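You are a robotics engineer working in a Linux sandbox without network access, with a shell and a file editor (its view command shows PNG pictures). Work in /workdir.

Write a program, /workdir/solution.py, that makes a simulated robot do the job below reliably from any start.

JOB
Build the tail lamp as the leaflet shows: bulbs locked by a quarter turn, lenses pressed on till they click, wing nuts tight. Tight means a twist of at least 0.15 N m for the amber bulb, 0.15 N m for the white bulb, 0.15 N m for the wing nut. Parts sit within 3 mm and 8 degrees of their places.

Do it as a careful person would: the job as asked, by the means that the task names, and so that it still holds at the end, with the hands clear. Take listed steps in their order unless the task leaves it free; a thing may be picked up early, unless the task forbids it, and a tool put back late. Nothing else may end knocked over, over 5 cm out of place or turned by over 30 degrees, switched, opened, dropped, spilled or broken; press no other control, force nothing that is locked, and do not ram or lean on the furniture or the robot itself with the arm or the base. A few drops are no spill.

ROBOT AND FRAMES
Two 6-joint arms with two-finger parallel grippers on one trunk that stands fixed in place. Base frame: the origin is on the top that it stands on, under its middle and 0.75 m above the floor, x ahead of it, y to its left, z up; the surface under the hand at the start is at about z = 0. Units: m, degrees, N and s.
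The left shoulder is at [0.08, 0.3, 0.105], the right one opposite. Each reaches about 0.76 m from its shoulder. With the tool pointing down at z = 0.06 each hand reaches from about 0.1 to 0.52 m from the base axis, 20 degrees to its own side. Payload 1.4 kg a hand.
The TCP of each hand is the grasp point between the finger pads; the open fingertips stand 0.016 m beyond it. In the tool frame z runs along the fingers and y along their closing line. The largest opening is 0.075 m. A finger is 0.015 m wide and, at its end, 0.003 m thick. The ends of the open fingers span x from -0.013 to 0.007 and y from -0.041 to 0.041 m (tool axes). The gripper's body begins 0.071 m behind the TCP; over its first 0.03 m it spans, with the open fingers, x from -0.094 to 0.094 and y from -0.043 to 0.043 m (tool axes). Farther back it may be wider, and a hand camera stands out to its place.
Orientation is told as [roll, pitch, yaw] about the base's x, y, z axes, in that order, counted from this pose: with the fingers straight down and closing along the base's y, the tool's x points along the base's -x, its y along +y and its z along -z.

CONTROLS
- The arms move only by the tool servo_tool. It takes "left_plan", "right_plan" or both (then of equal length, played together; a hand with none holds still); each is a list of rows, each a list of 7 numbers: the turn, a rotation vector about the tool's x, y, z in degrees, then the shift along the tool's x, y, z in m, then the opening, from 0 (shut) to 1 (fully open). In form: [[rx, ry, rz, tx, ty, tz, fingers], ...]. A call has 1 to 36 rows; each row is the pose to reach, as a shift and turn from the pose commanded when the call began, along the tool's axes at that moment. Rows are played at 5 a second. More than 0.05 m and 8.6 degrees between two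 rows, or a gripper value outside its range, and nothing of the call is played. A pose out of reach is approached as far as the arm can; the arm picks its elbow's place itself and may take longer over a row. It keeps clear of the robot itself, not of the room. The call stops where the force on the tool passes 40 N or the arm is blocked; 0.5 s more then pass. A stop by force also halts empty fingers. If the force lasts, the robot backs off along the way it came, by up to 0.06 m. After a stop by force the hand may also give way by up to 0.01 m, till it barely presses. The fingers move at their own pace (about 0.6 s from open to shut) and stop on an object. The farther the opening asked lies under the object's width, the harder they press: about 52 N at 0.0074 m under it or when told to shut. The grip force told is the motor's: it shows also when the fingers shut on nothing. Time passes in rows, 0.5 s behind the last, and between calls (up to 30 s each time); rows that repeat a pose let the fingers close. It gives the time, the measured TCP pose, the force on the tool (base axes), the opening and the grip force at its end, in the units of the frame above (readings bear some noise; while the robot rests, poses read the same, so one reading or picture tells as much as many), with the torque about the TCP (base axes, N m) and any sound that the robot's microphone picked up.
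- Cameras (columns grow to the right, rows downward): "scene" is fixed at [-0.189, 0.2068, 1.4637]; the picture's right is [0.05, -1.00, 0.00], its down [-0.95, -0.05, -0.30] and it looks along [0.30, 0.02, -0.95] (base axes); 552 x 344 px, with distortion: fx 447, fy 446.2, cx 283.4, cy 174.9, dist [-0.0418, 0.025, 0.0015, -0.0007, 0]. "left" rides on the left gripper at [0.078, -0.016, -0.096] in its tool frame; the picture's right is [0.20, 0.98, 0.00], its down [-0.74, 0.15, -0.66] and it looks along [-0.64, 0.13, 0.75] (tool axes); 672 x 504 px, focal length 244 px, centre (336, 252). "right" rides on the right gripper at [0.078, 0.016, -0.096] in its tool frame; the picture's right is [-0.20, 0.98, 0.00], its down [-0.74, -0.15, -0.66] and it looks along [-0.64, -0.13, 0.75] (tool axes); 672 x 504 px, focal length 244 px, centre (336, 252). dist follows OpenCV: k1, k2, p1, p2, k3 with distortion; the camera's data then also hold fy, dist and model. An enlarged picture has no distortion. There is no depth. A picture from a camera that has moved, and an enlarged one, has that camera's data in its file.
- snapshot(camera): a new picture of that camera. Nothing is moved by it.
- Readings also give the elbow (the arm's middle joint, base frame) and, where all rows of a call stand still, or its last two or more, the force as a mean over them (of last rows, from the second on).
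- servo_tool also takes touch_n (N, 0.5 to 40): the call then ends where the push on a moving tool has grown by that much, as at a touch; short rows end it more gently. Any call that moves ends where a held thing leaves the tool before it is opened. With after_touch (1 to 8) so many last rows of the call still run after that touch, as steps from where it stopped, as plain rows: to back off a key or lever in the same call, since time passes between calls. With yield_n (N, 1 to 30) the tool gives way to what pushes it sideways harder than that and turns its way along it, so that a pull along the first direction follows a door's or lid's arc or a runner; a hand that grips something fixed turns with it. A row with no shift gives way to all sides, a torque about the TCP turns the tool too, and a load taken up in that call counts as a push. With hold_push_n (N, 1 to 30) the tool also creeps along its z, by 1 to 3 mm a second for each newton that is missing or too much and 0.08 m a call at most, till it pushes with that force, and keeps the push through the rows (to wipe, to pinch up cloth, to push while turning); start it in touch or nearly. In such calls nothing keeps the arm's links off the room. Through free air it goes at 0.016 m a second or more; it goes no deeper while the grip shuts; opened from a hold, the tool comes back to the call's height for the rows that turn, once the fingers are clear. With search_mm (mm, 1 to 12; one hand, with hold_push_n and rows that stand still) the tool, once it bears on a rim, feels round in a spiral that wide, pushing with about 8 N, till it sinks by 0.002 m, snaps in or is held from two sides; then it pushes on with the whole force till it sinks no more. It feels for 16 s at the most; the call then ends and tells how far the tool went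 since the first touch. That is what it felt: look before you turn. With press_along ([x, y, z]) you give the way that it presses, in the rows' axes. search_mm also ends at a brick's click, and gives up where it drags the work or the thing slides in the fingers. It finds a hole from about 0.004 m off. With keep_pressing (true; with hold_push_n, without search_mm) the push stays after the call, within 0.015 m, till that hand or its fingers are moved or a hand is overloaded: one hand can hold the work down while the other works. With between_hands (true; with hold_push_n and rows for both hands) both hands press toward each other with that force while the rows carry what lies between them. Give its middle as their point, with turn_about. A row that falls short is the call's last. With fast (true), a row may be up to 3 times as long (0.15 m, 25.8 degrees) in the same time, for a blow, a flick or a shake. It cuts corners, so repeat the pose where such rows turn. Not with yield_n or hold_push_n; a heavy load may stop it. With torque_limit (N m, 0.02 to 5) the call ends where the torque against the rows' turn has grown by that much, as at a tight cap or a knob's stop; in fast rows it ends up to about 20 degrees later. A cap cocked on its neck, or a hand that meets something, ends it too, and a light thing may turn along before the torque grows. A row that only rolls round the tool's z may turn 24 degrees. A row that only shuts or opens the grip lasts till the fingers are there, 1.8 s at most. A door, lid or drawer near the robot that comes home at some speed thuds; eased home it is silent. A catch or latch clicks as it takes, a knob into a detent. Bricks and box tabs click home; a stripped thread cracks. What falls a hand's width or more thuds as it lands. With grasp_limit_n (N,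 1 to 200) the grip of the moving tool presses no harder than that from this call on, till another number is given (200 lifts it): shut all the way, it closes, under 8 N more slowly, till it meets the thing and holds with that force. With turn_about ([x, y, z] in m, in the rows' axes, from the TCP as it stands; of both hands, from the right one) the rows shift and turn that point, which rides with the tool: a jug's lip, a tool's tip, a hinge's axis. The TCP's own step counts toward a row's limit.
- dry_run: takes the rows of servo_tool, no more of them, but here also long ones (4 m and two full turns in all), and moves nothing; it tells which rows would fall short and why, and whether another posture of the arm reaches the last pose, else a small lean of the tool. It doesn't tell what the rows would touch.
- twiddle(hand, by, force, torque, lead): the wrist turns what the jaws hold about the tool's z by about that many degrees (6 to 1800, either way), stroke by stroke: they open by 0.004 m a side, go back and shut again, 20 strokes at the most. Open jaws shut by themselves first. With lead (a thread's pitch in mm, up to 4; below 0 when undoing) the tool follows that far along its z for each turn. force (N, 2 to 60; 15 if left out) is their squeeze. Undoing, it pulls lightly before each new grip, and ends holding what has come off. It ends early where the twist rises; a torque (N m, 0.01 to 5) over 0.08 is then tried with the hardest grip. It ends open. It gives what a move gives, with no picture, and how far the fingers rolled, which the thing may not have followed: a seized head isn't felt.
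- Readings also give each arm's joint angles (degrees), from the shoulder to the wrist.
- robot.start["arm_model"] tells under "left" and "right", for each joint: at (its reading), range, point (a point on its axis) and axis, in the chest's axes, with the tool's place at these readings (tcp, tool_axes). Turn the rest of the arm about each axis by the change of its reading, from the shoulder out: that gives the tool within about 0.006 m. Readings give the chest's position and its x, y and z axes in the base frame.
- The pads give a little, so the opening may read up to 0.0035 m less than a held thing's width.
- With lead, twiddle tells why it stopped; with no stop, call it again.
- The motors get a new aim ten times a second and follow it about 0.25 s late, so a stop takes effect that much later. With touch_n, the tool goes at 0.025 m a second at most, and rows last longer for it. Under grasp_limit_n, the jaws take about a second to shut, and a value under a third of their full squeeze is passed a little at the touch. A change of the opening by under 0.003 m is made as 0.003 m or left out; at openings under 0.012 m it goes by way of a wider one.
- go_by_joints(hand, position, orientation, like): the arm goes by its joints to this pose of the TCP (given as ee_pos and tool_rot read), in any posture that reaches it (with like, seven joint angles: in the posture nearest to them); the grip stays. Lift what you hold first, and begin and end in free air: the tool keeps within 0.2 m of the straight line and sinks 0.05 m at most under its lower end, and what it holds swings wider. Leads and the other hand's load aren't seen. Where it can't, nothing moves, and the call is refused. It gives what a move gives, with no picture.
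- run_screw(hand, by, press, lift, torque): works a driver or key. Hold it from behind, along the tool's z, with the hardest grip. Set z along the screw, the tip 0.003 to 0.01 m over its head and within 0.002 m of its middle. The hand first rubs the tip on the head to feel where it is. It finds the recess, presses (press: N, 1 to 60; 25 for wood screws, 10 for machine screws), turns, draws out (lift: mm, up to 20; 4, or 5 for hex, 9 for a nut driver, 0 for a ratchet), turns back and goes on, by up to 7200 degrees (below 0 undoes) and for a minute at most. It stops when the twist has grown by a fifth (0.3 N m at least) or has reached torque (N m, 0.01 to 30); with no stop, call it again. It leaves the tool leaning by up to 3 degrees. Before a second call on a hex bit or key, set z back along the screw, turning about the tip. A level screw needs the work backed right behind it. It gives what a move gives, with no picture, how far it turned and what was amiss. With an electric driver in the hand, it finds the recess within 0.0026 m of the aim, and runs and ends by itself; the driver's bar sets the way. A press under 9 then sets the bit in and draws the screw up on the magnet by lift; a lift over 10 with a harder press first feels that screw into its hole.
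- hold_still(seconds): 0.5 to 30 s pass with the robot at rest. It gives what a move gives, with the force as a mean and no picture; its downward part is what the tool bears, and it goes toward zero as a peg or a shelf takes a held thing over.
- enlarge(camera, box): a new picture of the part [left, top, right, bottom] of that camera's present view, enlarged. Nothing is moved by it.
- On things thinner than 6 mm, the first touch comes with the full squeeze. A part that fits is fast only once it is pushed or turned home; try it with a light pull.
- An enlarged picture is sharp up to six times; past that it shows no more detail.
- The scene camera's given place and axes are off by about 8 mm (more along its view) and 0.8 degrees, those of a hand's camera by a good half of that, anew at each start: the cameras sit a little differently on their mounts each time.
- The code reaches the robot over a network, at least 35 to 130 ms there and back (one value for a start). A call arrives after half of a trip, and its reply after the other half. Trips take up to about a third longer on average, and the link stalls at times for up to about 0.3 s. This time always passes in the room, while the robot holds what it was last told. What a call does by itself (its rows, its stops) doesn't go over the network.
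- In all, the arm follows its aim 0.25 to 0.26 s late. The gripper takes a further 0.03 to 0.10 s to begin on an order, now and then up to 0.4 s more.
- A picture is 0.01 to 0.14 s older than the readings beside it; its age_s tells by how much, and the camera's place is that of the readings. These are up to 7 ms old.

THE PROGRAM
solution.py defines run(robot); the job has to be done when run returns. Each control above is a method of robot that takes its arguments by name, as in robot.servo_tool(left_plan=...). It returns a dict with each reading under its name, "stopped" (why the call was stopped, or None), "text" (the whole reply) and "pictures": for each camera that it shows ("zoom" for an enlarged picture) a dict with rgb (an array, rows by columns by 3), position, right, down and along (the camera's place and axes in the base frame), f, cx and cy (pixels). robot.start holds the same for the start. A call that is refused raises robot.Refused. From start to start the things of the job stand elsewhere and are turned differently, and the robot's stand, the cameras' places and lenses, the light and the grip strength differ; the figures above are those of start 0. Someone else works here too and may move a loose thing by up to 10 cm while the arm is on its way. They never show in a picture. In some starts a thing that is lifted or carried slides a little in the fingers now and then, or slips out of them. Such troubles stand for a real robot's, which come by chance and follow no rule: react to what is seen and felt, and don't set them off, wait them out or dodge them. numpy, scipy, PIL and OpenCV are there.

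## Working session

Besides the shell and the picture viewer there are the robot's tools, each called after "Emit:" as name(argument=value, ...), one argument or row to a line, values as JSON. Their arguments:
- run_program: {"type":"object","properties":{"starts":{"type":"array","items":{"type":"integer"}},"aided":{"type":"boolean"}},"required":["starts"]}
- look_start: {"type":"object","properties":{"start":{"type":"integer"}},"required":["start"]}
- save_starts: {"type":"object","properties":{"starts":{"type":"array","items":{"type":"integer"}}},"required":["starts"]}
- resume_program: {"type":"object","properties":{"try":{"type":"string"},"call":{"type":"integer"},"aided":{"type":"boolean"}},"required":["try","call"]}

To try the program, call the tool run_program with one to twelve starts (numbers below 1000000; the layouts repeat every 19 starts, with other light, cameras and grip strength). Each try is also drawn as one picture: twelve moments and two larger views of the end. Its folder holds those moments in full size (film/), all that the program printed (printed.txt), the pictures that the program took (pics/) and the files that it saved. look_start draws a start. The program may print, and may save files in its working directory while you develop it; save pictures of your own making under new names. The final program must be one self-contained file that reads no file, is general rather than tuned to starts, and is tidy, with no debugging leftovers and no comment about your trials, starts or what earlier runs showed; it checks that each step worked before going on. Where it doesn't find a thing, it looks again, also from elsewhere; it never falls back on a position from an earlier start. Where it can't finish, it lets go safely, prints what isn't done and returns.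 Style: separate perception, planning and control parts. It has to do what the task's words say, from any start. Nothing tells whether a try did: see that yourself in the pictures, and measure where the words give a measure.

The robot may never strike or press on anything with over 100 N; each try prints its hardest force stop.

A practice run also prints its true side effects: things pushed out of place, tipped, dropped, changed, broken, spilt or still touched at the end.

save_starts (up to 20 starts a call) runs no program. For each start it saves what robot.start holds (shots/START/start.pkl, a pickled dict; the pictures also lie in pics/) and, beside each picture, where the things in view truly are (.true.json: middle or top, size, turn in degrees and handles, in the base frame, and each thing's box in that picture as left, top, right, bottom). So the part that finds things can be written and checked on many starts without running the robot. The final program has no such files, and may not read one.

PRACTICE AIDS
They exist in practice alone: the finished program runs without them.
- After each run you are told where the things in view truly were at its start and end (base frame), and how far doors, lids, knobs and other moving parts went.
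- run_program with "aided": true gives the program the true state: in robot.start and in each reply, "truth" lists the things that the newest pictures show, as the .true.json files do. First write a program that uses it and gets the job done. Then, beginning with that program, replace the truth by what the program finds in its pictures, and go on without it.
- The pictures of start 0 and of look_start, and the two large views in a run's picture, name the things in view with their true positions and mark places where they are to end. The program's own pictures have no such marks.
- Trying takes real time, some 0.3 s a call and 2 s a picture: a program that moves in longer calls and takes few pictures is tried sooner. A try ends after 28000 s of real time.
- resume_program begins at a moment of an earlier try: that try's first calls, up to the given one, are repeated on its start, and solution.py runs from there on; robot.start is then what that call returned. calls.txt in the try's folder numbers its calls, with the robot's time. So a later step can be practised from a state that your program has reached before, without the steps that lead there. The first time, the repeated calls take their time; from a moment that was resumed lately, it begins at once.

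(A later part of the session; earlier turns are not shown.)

View /workdir/tmp/a.png

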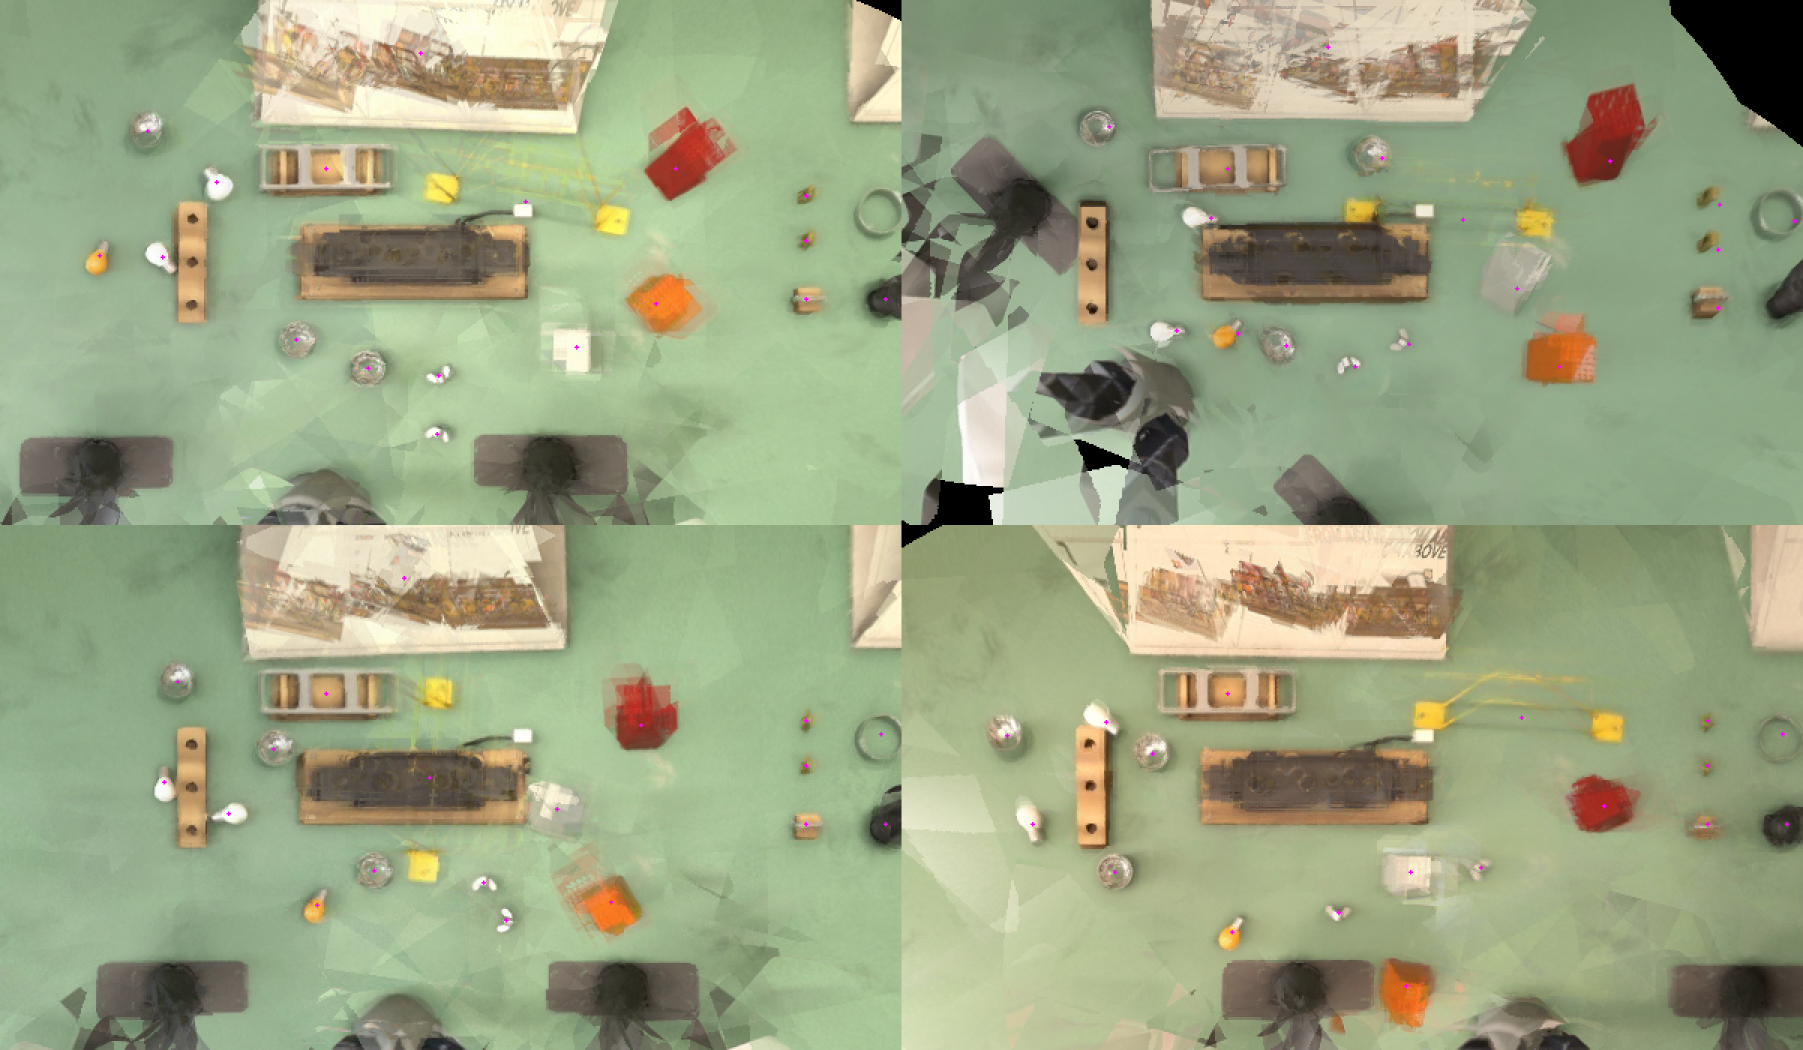

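```bash
cd /workdir; ls; wc -l src/*.py
```

```text
an1.py
an2.py
an3.py
an4.py
an5.py
an6.py
build.py
ckl.py
dev.py
eng.py
exp
lib.py
mk.py
mont.py
pics
rec.py
runs
sf.py
sf2.py
sf3.py
shots
show.py
solution.py
src
start0
sv.py
t1.py
t10.py
t11.py
t12.py
t13.py
t14.py
t15.py
t16.py
t17.py
t18.py
t19.py
t2.py
t20.py
t21.py
t3.py
t4.py
t5.py
t6.py
t7.py
t8.py
t9.py
tmp
  107 src/a_geometry.py
   69 src/b_kinematics.py
  118 src/c_solids.py
  253 src/d_models.py
  255 src/e_outline.py
  115 src/f_calibration.py
   94 src/g_eyes.py
  100 src/k_paths.py
  174 src/l_routes.py
  203 src/m_arm.py
  109 src/n_hands.py
   15 src/z_job.py
 1612 total
```

```bash
cd /workdir; cat src/a_geometry.py src/b_kinematics.py src/c_solids.py
```

```text
"""Builds the tail lamp of the leaflet with two soft arms and their hand cameras.

The file has five parts: geometry and models, perception, planning, control and the job's steps.
Lengths are in metres and angles in radians; a pose is a 4 x 4 matrix.
"""
import heapq
import itertools
from dataclasses import dataclass, field

import cv2
import numpy as np
from scipy.spatial import ConvexHull
from scipy.spatial.transform import Rotation

# ======================================================================================
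# Geometry
# ======================================================================================

MM = 1e-3
DEG = np.pi / 180
EX, EY, EZ = np.eye(3)
TOOL_DOWN = np.diag([-1.0, 1.0, -1.0])
SIDES = ("left", "right")


class Trouble(Exception):
    """A step did not work out."""


def pose(position=(0, 0, 0), axes=None):
    T = np.eye(4)
    T[:3, 3] = position
    if axes is not None:
        T[:3, :3] = axes
    return T


def rot(vector):
    return cv2.Rodrigues(np.asarray(vector, float))[0]


def rotvec(axes):
    return Rotation.from_matrix(axes[..., :3, :3]).as_rotvec()


def flat(x, y, yaw=0.0, z=0.0):
    return pose((x, y, z), rot(EZ * yaw))


def yaw_of(T):
    return np.arctan2(T[1, 0], T[0, 0])


def inv(T):
    return pose(-T[:3, :3].T @ T[:3, 3], T[:3, :3].T)


def apply(T, points):
    return np.asarray(points) @ T[:3, :3].T + T[:3, 3]


def shifted(T, shift):
    return pose(T[:3, 3] + shift, T[:3, :3])


def nudged(T, step):
    """T turned about its own origin by step[:3] and shifted by step[3:], both in the outer axes."""
    return pose(T[:3, 3] + step[3:], rot(step[:3]) @ T[:3, :3])


def difference(goal, T):
    """The step that nudges T to goal."""
    return np.r_[rotvec(goal[:3, :3] @ T[:3, :3].T), goal[:3, 3] - T[:3, 3]]


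def lever(arm):
    """Turns a step about one point into the same step about a point that lies so far from it."""
    A = np.eye(6)
    A[3:, :3] = np.cross(np.eye(3), arm).T
    return A


def norm(vector):
    return np.linalg.norm(vector, axis=-1)


def unit(vector):
    return vector / norm(vector)[..., None]


def wrap(angle, period=2 * np.pi):
    return (angle + period / 2) % period - period / 2


def tilt_of(T):
    return np.arccos(np.clip(T[2, 2], -1, 1))


def axis_turns(axis, angles):
    """Rotation matrices about the x, y or z axis (0, 1, 2) for an array of angles."""
    i, j = (axis + 1) % 3, (axis + 2) % 3
    R = np.zeros(np.shape(angles) + (3, 3))
    R[..., axis, axis] = 1
    R[..., i, i] = R[..., j, j] = np.cos(angles)
    R[..., j, i] = np.sin(angles)
    R[..., i, j] = -R[..., j, i]
    return R


# ======================================================================================
# The arms' kinematics
# ======================================================================================

SHOULDER = np.array([0.02, 0.0, 0.105])
UPPER_ARM = np.array([0.0, 0.0, 0.264])
FOREARM = np.array([0.245, 0.0, 0.06])
WRIST = np.array([0.0, 0.0, -0.074])
TOOL = np.array([0.044, 0.0, 0.1662])
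JOINT_LOW = np.array([-148, -88, 2, -88, -88, -118]) * DEG
JOINT_HIGH = np.array([148, 118, 175, 88, 88, 118]) * DEG
JOINT_SIGN = {"left": np.array([-1, 1, 1, 1, 1, -1]), "right": np.array([1, 1, 1, 1, -1, 1])}
JOINT_ZERO = np.array([0, 0, 0, 0, 90, 0])
MOUNT = {
    "left": pose((0.0781, -0.0164, -0.096), rot(EZ * -11.7 * DEG) @ rot(EY * -41.05 * DEG) @ rot(EZ * 90 * DEG)),
    "right": pose((0.0781, 0.016, -0.0955), rot(EZ * 11.7 * DEG) @ rot(EY * -41.05 * DEG) @ rot(EZ * 90 * DEG)),
}


def chain(q):
    """Tool poses, joint points and joint axes for joint angles q (..., 6), in the frame of the arm's foot."""
    q = np.asarray(q, float)
    swing = axis_turns(2, q[..., 0])
    upper = swing @ axis_turns(1, q[..., 1])
    fore = upper @ axis_turns(1, q[..., 2] - np.pi / 2)
    hand = fore @ axis_turns(1, q[..., 3] - np.pi / 2)
    tool = hand @ axis_turns(0, q[..., 4]) @ TOOL_DOWN @ axis_turns(2, q[..., 5])
    shoulder = swing @ SHOULDER
    elbow = shoulder + upper @ UPPER_ARM
    bend = elbow + fore @ FOREARM
    wrist = bend + hand @ WRIST
    T = np.zeros(q.shape[:-1] + (4, 4))
    T[..., :3, :3], T[..., :3, 3], T[..., 3, 3] = tool, wrist + tool @ TOOL, 1
    across = swing[..., 1]
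    points = np.stack([0 * shoulder, shoulder, elbow, bend, wrist, wrist], -2)
    axes = np.stack([swing[..., 2], across, across, across, hand[..., 0], tool[..., 2]], -2)
    return T, points, axes


def solve_chain(T):
    """Joint angles (..., 6) for tool poses in the frame of the arm's foot; NaN where too far."""
    wrist = T[..., :3, 3] - T[..., :3, :3] @ TOOL
    swing = np.arctan2(wrist[..., 1], wrist[..., 0])
    M = axis_turns(2, -swing) @ T[..., :3, :3] @ TOOL_DOWN
    pitch = np.arctan2(M[..., 0, 2], M[..., 2, 2])
    lean = -np.arcsin(np.clip(M[..., 1, 2], -1, 1))
    roll = -np.arctan2(M[..., 1, 0], M[..., 1, 1])
    r = norm(wrist[..., :2]) - SHOULDER[0] - WRIST[2] * np.sin(pitch)
    z = wrist[..., 2] - SHOULDER[2] - WRIST[2] * np.cos(pitch)
    a, b = UPPER_ARM[2], norm(FOREARM)
    cosine = (r * r + z * z - a * a - b * b) / (2 * a * b)
    fold = np.arccos(np.where(np.abs(cosine) < 1, cosine, np.nan))
    shoulder = np.arctan2(r, z) - np.arctan2(b * np.sin(fold), a + b * np.cos(fold))
    elbow = fold + np.arctan2(FOREARM[2], FOREARM[0])
    return np.stack([swing, shoulder, elbow, pitch + np.pi - shoulder - elbow, lean, roll], -1)


def joint_room(q):
    """How far joint angles are from the nearest end of a range; negative beyond it or out of reach."""
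    return np.nan_to_num(np.minimum(q - JOINT_LOW, JOINT_HIGH - q).min(-1), nan=-1.0)


def jacobian(q, point=None):
    """Turn and shift (6 x 6) of a point riding with the tool per radian of each joint, in the foot's frame."""
    T, points, axes = chain(q)
    at = T[:3, 3] if point is None else apply(T, point)
    return np.vstack([axes.T, np.cross(axes, at - points).T])


# ======================================================================================
# Solids: convex pieces for the pictures, blocks and balls for keeping clear
# ======================================================================================

COLOURS = {
    "table": (125, 160, 125), "wood": (175, 130, 85), "dark": (72, 66, 66), "brass": (125, 100, 40),
    "yellow": (235, 190, 50), "white": (230, 225, 210), "amber": (230, 125, 25), "red": (160, 25, 25),
    "rubber": (175, 172, 165), "steel": (190, 185, 175), "finger": (58, 56, 54), "paper": (235, 222, 200),
    "frosted": (160, 180, 155), "unknown": (128, 128, 128),
}
MATERIAL = {name: index for index, name in enumerate(COLOURS)}
VARIED = [MATERIAL[name] for name in ("brass", "steel", "paper", "unknown")]


class Solid:
    """The convex hull of some points. Only the outlines of traced solids are sought in pictures."""

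    def __init__(self, points, material, traced=True):
        hull = ConvexHull(points)
        self.points = np.asarray(points, float)
        self.planes = np.unique(np.round(hull.equations, 6), axis=0).astype(np.float32)
        self.centre = (self.points.min(0) + self.points.max(0)) / 2
        self.radius = norm(self.points - self.centre).max()
        self.material, self.traced = MATERIAL[material], traced

    def depth_along(self, origin, rays):
        """Where each ray enters the solid, in lengths of the ray; infinite for a miss."""
        height = self.planes[:, :3] @ origin + self.planes[:, 3]
        slope = rays @ self.planes[:, :3].T
        at = -height / np.where(np.abs(slope) < 1e-9, 1e-9, slope)
        enter = np.where(slope <= -1e-9, at, -np.inf).max(1)
        leave = np.where(slope > -1e-9, at, np.inf).min(1)
        return np.where((enter < leave) & (enter > 0), enter, np.inf)


class Rim:
    """A round edge of a shiny part. It hides nothing, and shows where its face (outward, upward) is toward the eye."""

    radius, material, traced = 0.0, MATERIAL["steel"], True

    def __init__(self, radius, height, face=(0, 1), y=0.0):
        self.points = lathe([(radius, height)], y=y, sides=48)
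        self.centre = self.points.mean(0)
        self.faces = face[0] * unit(self.points - self.centre) + face[1] * EZ


def prism(outline, low, high):
    return np.array([(x, y, z) for z in (low, high) for x, y in outline])


def slab(half_x, half_y, low, high, x=0.0, y=0.0, corner=0.0):
    turns = np.array([0, 30, 60, 90] if corner else [0]) * DEG
    return prism([(x + i * (half_x - corner + corner * np.cos(a)), y + j * (half_y - corner + corner * np.sin(a)))
                  for i in (-1, 1) for j in (-1, 1) for a in turns], low, high)


def bevelled(half_x, half_y, low, high, bevel=MM):
    return np.vstack([slab(half_x, half_y - bevel, low + bevel, high - bevel),
                      slab(half_x - bevel, half_y, low + bevel, high - bevel),
                      slab(half_x - bevel, half_y - bevel, low, high)])


def lathe(profile, x=0.0, y=0.0, sides=24):
    """Rings of (radius, height) round an upright axis."""
    turns = np.arange(sides) * 2 * np.pi / sides
    ring = np.c_[np.cos(turns), np.sin(turns)] * (1 + (np.pi / sides) ** 2 / 3)
    return np.vstack([np.c_[ring * radius + (x, y), np.full(sides, z)] for radius, z in profile])


def frame_along(start, end):
    """A pose at start whose z points to end."""
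    z = unit(np.subtract(end, start, dtype=float))
    x = unit(np.cross(EY if abs(z[1]) < 0.9 else EZ, z))
    return pose(start, np.c_[x, np.cross(z, x), z])


def rod(start, end, radius):
    length = norm(np.subtract(end, start))
    return apply(frame_along(start, end), lathe([(radius, 0), (radius, length)], sides=10))


@dataclass
class Block:
    """A box whose upright edges may be rounded, as far as to a cylinder."""
    pose: np.ndarray
    half: tuple
    corner: float = 0.0

    def placed(self, T):
        return Block(T @ self.pose, self.half, self.corner)

    def distance(self, points):
        beyond = np.abs((points - self.pose[:3, 3]) @ self.pose[:3, :3]) - self.half
        x, y = beyond[..., 0] + self.corner, beyond[..., 1] + self.corner
        aside = np.hypot(np.maximum(x, 0), np.maximum(y, 0)) + np.minimum(np.maximum(x, y), 0) - self.corner
        above = beyond[..., 2]
        return np.hypot(np.maximum(aside, 0), np.maximum(above, 0)) + np.minimum(np.maximum(aside, above), 0)


def block(half_x, half_y, low, high, x=0.0, y=0.0, corner=0.0):
    return Block(pose((x, y, (low + high) / 2)), (half_x, half_y, (high - low) / 2), corner)


def post(radius, low, high, x=0.0, y=0.0):
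    return block(radius, radius, low, high, x, y, radius)


def beam(start, end, radius):
    half = norm(np.subtract(end, start)) / 2
    return Block(frame_along(start, end) @ pose(EZ * half), (radius, radius, half + radius / 2), radius)


def beads(start, end, radius, pitch):
    """Balls (x, y, z, radius) in a row."""
    count = int(np.ceil(norm(np.subtract(end, start)) / pitch)) + 1
    return np.c_[np.linspace(start, end, count), np.full(count, radius)]
```

```bash
cd /workdir; cat src/d_models.py
```

```text
# ======================================================================================
# Models of the gripper, the station and the parts
# ======================================================================================

FULL_OPENING = 0.075
FINGERTIP = 0.016
# Cuts through a finger, in mm: height over its tip, least and greatest x, inner and outer face from the pad.
FINGER_CUTS = MM * np.array([(0, -3.8, 3.7, 0.6, 2.0), (2, -6.5, 6.3, 0, 2.9), (20, -20, 6.5, 0, 6),
                             (44, -39, 7, 1, 13.5), (58, -65, 7, 1.5, 22), (71, -88, 8, 2, 30)])


def finger_solids(side):
    def cut(height, back, front, inner, outer):
        return [(x, side * y, FINGERTIP - height) for x in (back, front) for y in (inner, outer)]
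    cuts = [cut(*row) for row in FINGER_CUTS]
    return [Solid(sum(cuts[:3], []), "finger")] + [Solid(a + b, "finger", False) for a, b in zip(cuts[2:], cuts[3:])]


FINGERS = {side: finger_solids(side) for side in (-1, 1)}
PALM = [Solid(slab(0.045, 0.056, -0.1, -0.064, -0.04), "finger", False)]


def gripper_scene(width):
    """The gripper's solids in the tool frame."""
    return [(pose(EY * side * width / 2), solids) for side, solids in FINGERS.items()] + [(np.eye(4), PALM)]


def gripper_balls(width):
    """Balls that fill the gripper, in the tool frame; those far from the fingertips have room to spare."""
    rows = []
    for height in MM * np.array([1.5, 7, 14, 22, 31, 41, 52, 63]):
        back, front, _, outer = (np.interp(height, FINGER_CUTS[:, 0], FINGER_CUTS[:, k]) for k in range(1, 5))
        radius = outer / 2
        rows += [beads((back + radius, side * (width / 2 + radius), FINGERTIP - height),
                       (front - radius, side * (width / 2 + radius), FINGERTIP - height),
                       radius + height / 30, max(5 * MM, 1.6 * radius)) for side in (-1, 1)]
    rows += [beads((-0.078, y, -0.074), (-0.006, y, -0.074), 0.02, 0.025) for y in (-0.04, -0.014, 0.014, 0.04)]
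    rows += [beads((-0.044, 0, -0.105), (-0.044, 0, -0.135), 0.038, 0.03),
             beads((0.0, 0, -0.12), (0.06, 0, -0.108), 0.018, 0.02),
             beads((0.086, -0.016, -0.105), (0.086, 0.016, -0.105), 0.024, 0.04)]
    return np.vstack(rows)


# The world is the housing's frame: origin on the table under its middle, y toward the amber end, z up.
BOARD_TOP, FLOOR, WALL_TOP, SOCKET_TOP, STUD_TOP = 0.018, 0.032, 0.042, 0.046, 0.045
SOCKETS, STUDS = (0.062, 0.0, -0.062), (0.126, -0.126)
WALL_CUT = [(0.0035, FLOOR - MM), (0.0035, 0.04), (0.002, 0.0419), (0, 0.0419), (0, FLOOR - MM)]
HOUSING = [
    Solid(bevelled(0.0477, 0.1498, 0, BOARD_TOP), "wood"),
    Solid(bevelled(0.0197, 0.1418, BOARD_TOP, FLOOR), "dark"),
    Solid(bevelled(0.0327, 0.0947, BOARD_TOP, FLOOR), "dark"),
    *(Solid([(side * (0.032 - inset), y, z) for inset, z in WALL_CUT for y in (-0.094, 0.094)], "dark")
      for side in (-1, 1)),
    *(Solid([(x, side * (0.094 - inset), z) for inset, z in WALL_CUT for x in (-0.032, 0.032)], "dark")
      for side in (-1, 1)),
    *(Solid(lathe([(0.01, FLOOR), (0.01, SOCKET_TOP)], y=y), "brass") for y in SOCKETS),
    *(Rim(0.01, SOCKET_TOP, (0.7, 0), y) for y in SOCKETS), *(Rim(0.0079, 0.045, (-0.7, 0.7), y) for y in SOCKETS),
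    *(Solid(lathe([(0.0029, FLOOR), (0.0029, 0.0437), (0.002, STUD_TOP)], y=y, sides=12), "brass") for y in STUDS),
]
HOUSING_BLOCKS = [
    block(0.048, 0.15, -0.02, BOARD_TOP), block(0.02, 0.142, 0, FLOOR), block(0.033, 0.095, 0, FLOOR),
    *(block(0.0015, 0.094, 0, WALL_TOP, x=x) for x in (-0.0305, 0.0305)),
    *(block(0.032, 0.0015, 0, WALL_TOP, y=y) for y in (-0.0925, 0.0925)),
    *(post(0.01, 0, SOCKET_TOP, y=y) for y in SOCKETS), *(post(0.003, 0, STUD_TOP, y=y) for y in STUDS),
]
ROBOT_BLOCKS = [post(0.048, -0.02, 0.08), post(0.035, 0, 0.7, x=-0.01)]
FOOT_BLOCKS = [block(0.04, 0.102, -0.02, 0.012), post(0.04, 0, 0.07), post(0.062, 0.055, 0.15)]


def tool_axes(yaw, lean=0.0):
    """Fingers down, turned by yaw, then leant about the closing line; a positive lean lowers the camera."""
    return rot(EZ * yaw) @ TOOL_DOWN @ rot(EY * -lean)


@dataclass
class Grasp:
    """The tool's pose in a part's frame, the width that it holds and the opening on the way there."""
    tool: np.ndarray
    width: float
    opening: float
    fitting: bool = True
    cost: float = 0.0


def pinch(at, depth, yaw, lean, width, opening, **more):
    """A grasp whose pads meet at a point, with the fingertips so far beyond it. Angles are in degrees."""
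    axes = tool_axes(yaw * DEG, lean * DEG)
    return Grasp(pose(at - axes @ (-depth / 6, 0, FINGERTIP - depth), axes), width, opening, **more)


@dataclass(eq=False)
class Kind:
    """A kind of part. Its frame has the origin in the middle of its underside as it is fitted, z up."""
    name: str
    solids: list
    blocks: list
    balls: np.ndarray
    folds: int
    grasps: list
    squeeze: float
    rests: list = field(default_factory=lambda: [np.eye(4)])
    standing_solids: list = None

    def looks(self, T):
        return self.standing_solids if self.standing_solids and tilt_of(T) < 45 * DEG else self.solids

    def twins(self, T):
        """The poses in which the part looks the same as in T; no folds means that it is round."""
        if not self.folds and tilt_of(T) > 30 * DEG:
            across = unit(np.cross(EZ, T[:3, 2]))
            return np.array([pose(T[:3, 3], np.c_[np.cross(y, T[:3, 2]), y, T[:3, 2]]) for y in (across, -across)])
        count = self.folds or 24
        return np.array([T @ flat(0, 0, 2 * np.pi * k / count) for k in range(count)])

    @staticmethod
    def settled(T):
        """How a part comes to rest that is let go on the table: from a small tilt it rights itself."""
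        return flat(*T[:2, 3], yaw_of(T)) if tilt_of(T) < 30 * DEG else T

    @property
    def middle(self):
        return (self.balls[:, :3].min(0) + self.balls[:, :3].max(0)) / 2

    @property
    def reach(self):
        return (norm(self.balls[:, :3] - self.middle) + self.balls[:, 3]).max()


def seal_kind():
    bars = [(0.0022, 0.087, x, 0) for x in (-0.026, 0.026)] + [(0.025, 0.0022, 0, y) for y in (-0.088, 0.088)]
    bars += [(0.027, 0.0073, 0, y) for y in (-0.031, 0.031)]
    rim = [(-0.026, -0.088, 0.0015), (0.026, -0.088, 0.0015), (0.026, 0.088, 0.0015), (-0.026, 0.088, 0.0015)]
    return Kind("seal", [Solid(slab(a, b, 0, 0.003, x, y), "rubber") for a, b, x, y in bars],
                [block(a, b, 0, 0.003, x, y) for a, b, x, y in bars],
                np.vstack([beads(a, b, 0.002, 0.015) for a, b in zip(rim, rim[1:] + rim[:1])]), 2,
                [pinch((0, y, 0.0015), 0.004, 0, lean, 0.014, 0.026)
                 for y in (-0.031, 0.031) for lean in (0, 10, 20, 30)], 30)


def reflector_kind():
    ring = lathe([(0.016, 0.007)], sides=10)
    looks = [Solid(lathe([(0.023, 0), (0.023, 0.014)]), "steel", False), Rim(0.023, 0.014), Rim(0.0218, 0.014),
             Rim(0.0104, 0.003, (-0.69, 0.72)), Rim(0.023, 0, (1, 0))]
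    return Kind("reflector", looks,
                [post(0.023, 0, 0.014)], np.c_[ring, np.full(10, 0.007)], 0,
                [pinch((0, 0, 0.0105), 0.0042 - abs(lean) / 3e4, 0, lean, 0.046, 0.062, fitting=abs(lean) < 20)
                 for lean in (0, 15, -15, 30, 42)], 30)


def bulb_kind(colour):
    neck = MM * np.array([(7.3, 16), (8.3, 19.1)])
    globe = MM * np.array([(8.3, 19.1), (11.7, 25), (12.95, 31), (12.4, 37), (9.3, 42.5), (5.3, 45), (1, 46)])
    cap = MM * np.array([(6.6, 0.4), (7.4, 1.2), (7.4, 16)])
    glass = [Solid(lathe(neck), colour), Solid(lathe(globe), colour), Rim(0.0074, 0.016, (1, 0))]
    return Kind(colour + " bulb", glass + [Solid(lathe(cap), "steel", False)],
                [post(0.0075, 0, 0.02), post(0.013, 0.023, 0.044)],
                np.array([(0, 0, 0.033, 0.013), (0, 0, 0.018, 0.0075), (0, 0, 0.007, 0.007)]), 0,
                [pinch((0, 0, 0.033), 0.008, 0, lean, 0.026, 0.044, cost=float(-70 < lean < -15))
                 for lean in (0, 15, -15, 30, -30, 38, -38, 44, -44, 52, -52, 60, -60, 80, -80, 100, -100, 115, -115)],
                25, [pose((-0.0227, 0, 0.0073), rot(EY * 80 * DEG))], glass + [Solid(lathe(cap), "steel")])


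def lens_kind(colour):
    cap = np.vstack([slab(half, half, 0.046, top, corner=0.003)
                     for half, top in MM * np.array([(27.75, 48), (27.15, 49.9), (25.7, 50.7)])])
    walls = Solid(slab(0.02775, 0.02775, 0, 0.046, corner=0.003), "frosted" if colour == "white" else colour)
    corners = np.array(list(itertools.product((-0.021, 0, 0.021), (-0.021, 0, 0.021), (0.008, 0.026, 0.044))))
    return Kind(colour + " lens", [walls, Solid(cap, colour)], [block(0.028, 0.028, 0, 0.052, corner=0.003)],
                np.c_[corners, np.full(27, 0.008)], 4,
                [pinch((0, 0, 0.038), 0.012, 0, lean, 0.056, FULL_OPENING, fitting=abs(lean) < 20)
                 for lean in (0, 15, -15, 30, 45, 55)], 45)


def guard_kind():
    bends = [(0.1035, 0.002), (0.098, 0.0076), (0.098, 0.055), (0.0922, 0.061)]
    line = bends + [(-y, z) for y, z in bends[::-1]]
    wires = [((x, *a), (x, *b)) for x in (-0.014, 0.014) for a, b in zip(line, line[1:])]
    wires += [((-0.014, y, 0.061), (0.014, y, 0.061)) for y in (-0.031, 0.031)]
    soles = [beads((-0.015, y, 0.0025), (0.015, y, 0.0025), 0.0025, 0.01) for y in (-0.136, -0.118, 0.118, 0.136)]
    grasps = [pinch((0, 0, 0.061), 0.0045, 0, lean, 0.066, FULL_OPENING) for lean in (0, 12)]
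    grasps += [pinch((0, y, 0.061), 0.009, 90, lean, 0.032, 0.056, fitting=False, cost=abs(y) * 20)
               for y in (0, -0.045, 0.045, -0.075, 0.075) for lean in (0, 20, 40)]
    return Kind("guard", [Solid(slab(0.018, 0.02, 0, 0.003, y=y, corner=0.002), "yellow") for y in (-0.118, 0.118)]
                + [Solid(rod(a, b, 0.002), "yellow") for a, b in wires],
                [block(0.018, 0.02, 0, 0.003, y=y) for y in (-0.118, 0.118)] + [beam(a, b, 0.002) for a, b in wires],
                np.vstack(soles + [beads(a, b, 0.002, 0.016) for a, b in wires]), 2, grasps, 45)


def nut_kind():
    wing = MM * np.array([(6, 1.7), (11, 4), (15.9, 10.9), (15.8, 15.7), (13, 17.6), (9.2, 16.6), (5, 9.8)])

    def wings(corners, faces):
        return [Solid([(side * x, y, z) for x, z in corners for y in faces], "steel") for side in (-1, 1)]

    lying = wings(wing, (0.0013, 0.0015)) + [Solid(lathe([(0.0065, 0), (0.0065, 0.0102)]), "steel")]
    standing = wings(wing[3:], (-0.0015, 0.0015)) + [Solid(lathe([(0.0065, 0.0099), (0.0065, 0.0102)]), "steel")]
    grasps = [pinch((0, 0, 0.007), 0.004, 0, lean, 0.013, 0.026) for lean in (0, 15, -15, 28, -28)]
    grasps += [pinch((0, 0, 0.013), 0.0025, 90, lean, 0.032, 0.046, fitting=False)
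               for lean in (0, 20, -20, 54, -54, 60, -60, 75, -75, 90, -90, 110, -110)]
    return Kind("wing nut", lying, [post(0.0065, 0, 0.01), block(0.016, 0.0015, 0.004, 0.0176)],
                np.array([(0, 0, 0.0055, 0.0055), (0.012, 0, 0.013, 0.004), (-0.012, 0, 0.013, 0.004)]), 2, grasps, 40,
                [pose((0, 0.009, 0.0065), rot(EX * 90 * DEG)), np.eye(4), pose(EZ * 0.0025, rot(EX * 22 * DEG))],
                standing)


SEAL, REFLECTOR, GUARD, NUT = seal_kind(), reflector_kind(), guard_kind(), nut_kind()
AMBER_BULB, WHITE_BULB = bulb_kind("amber"), bulb_kind("white")
AMBER_LENS, RED_LENS, WHITE_LENS = lens_kind("amber"), lens_kind("red"), lens_kind("white")


@dataclass(eq=False)
class Thing:
    """Something on the bench. Parts have a kind; the rest only has to be kept clear of."""
    pose: np.ndarray
    kind: Kind = None
    blocks: list = ()
    solids: list = ()
    fitted: bool = False

    @property
    def middle(self):
        return apply(self.pose, self.kind.middle)


@dataclass
class Load:
    """A part in the fingers, with its pose in the tool's frame as it was gripped and as it was last seen."""
    part: Thing
    grasp: Grasp
    gripped: np.ndarray
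    pose: np.ndarray
    width: float


class Bench:
    """What is known to stand on the table."""

    def __init__(self):
        self.housing = Thing(np.eye(4), blocks=HOUSING_BLOCKS, solids=HOUSING)
        self.things = [self.housing]

    def loose(self, kind):
        return [thing for thing in self.things if thing.kind is kind and not thing.fitted]

    def scene(self, *without):
        return [(thing.pose, thing.kind.looks(thing.pose) if thing.kind else thing.solids)
                for thing in self.things if thing not in without]

    def blocks(self, *without):
        return [piece.placed(thing.pose) for thing in self.things if thing not in without
                for piece in (thing.kind or thing).blocks]
```

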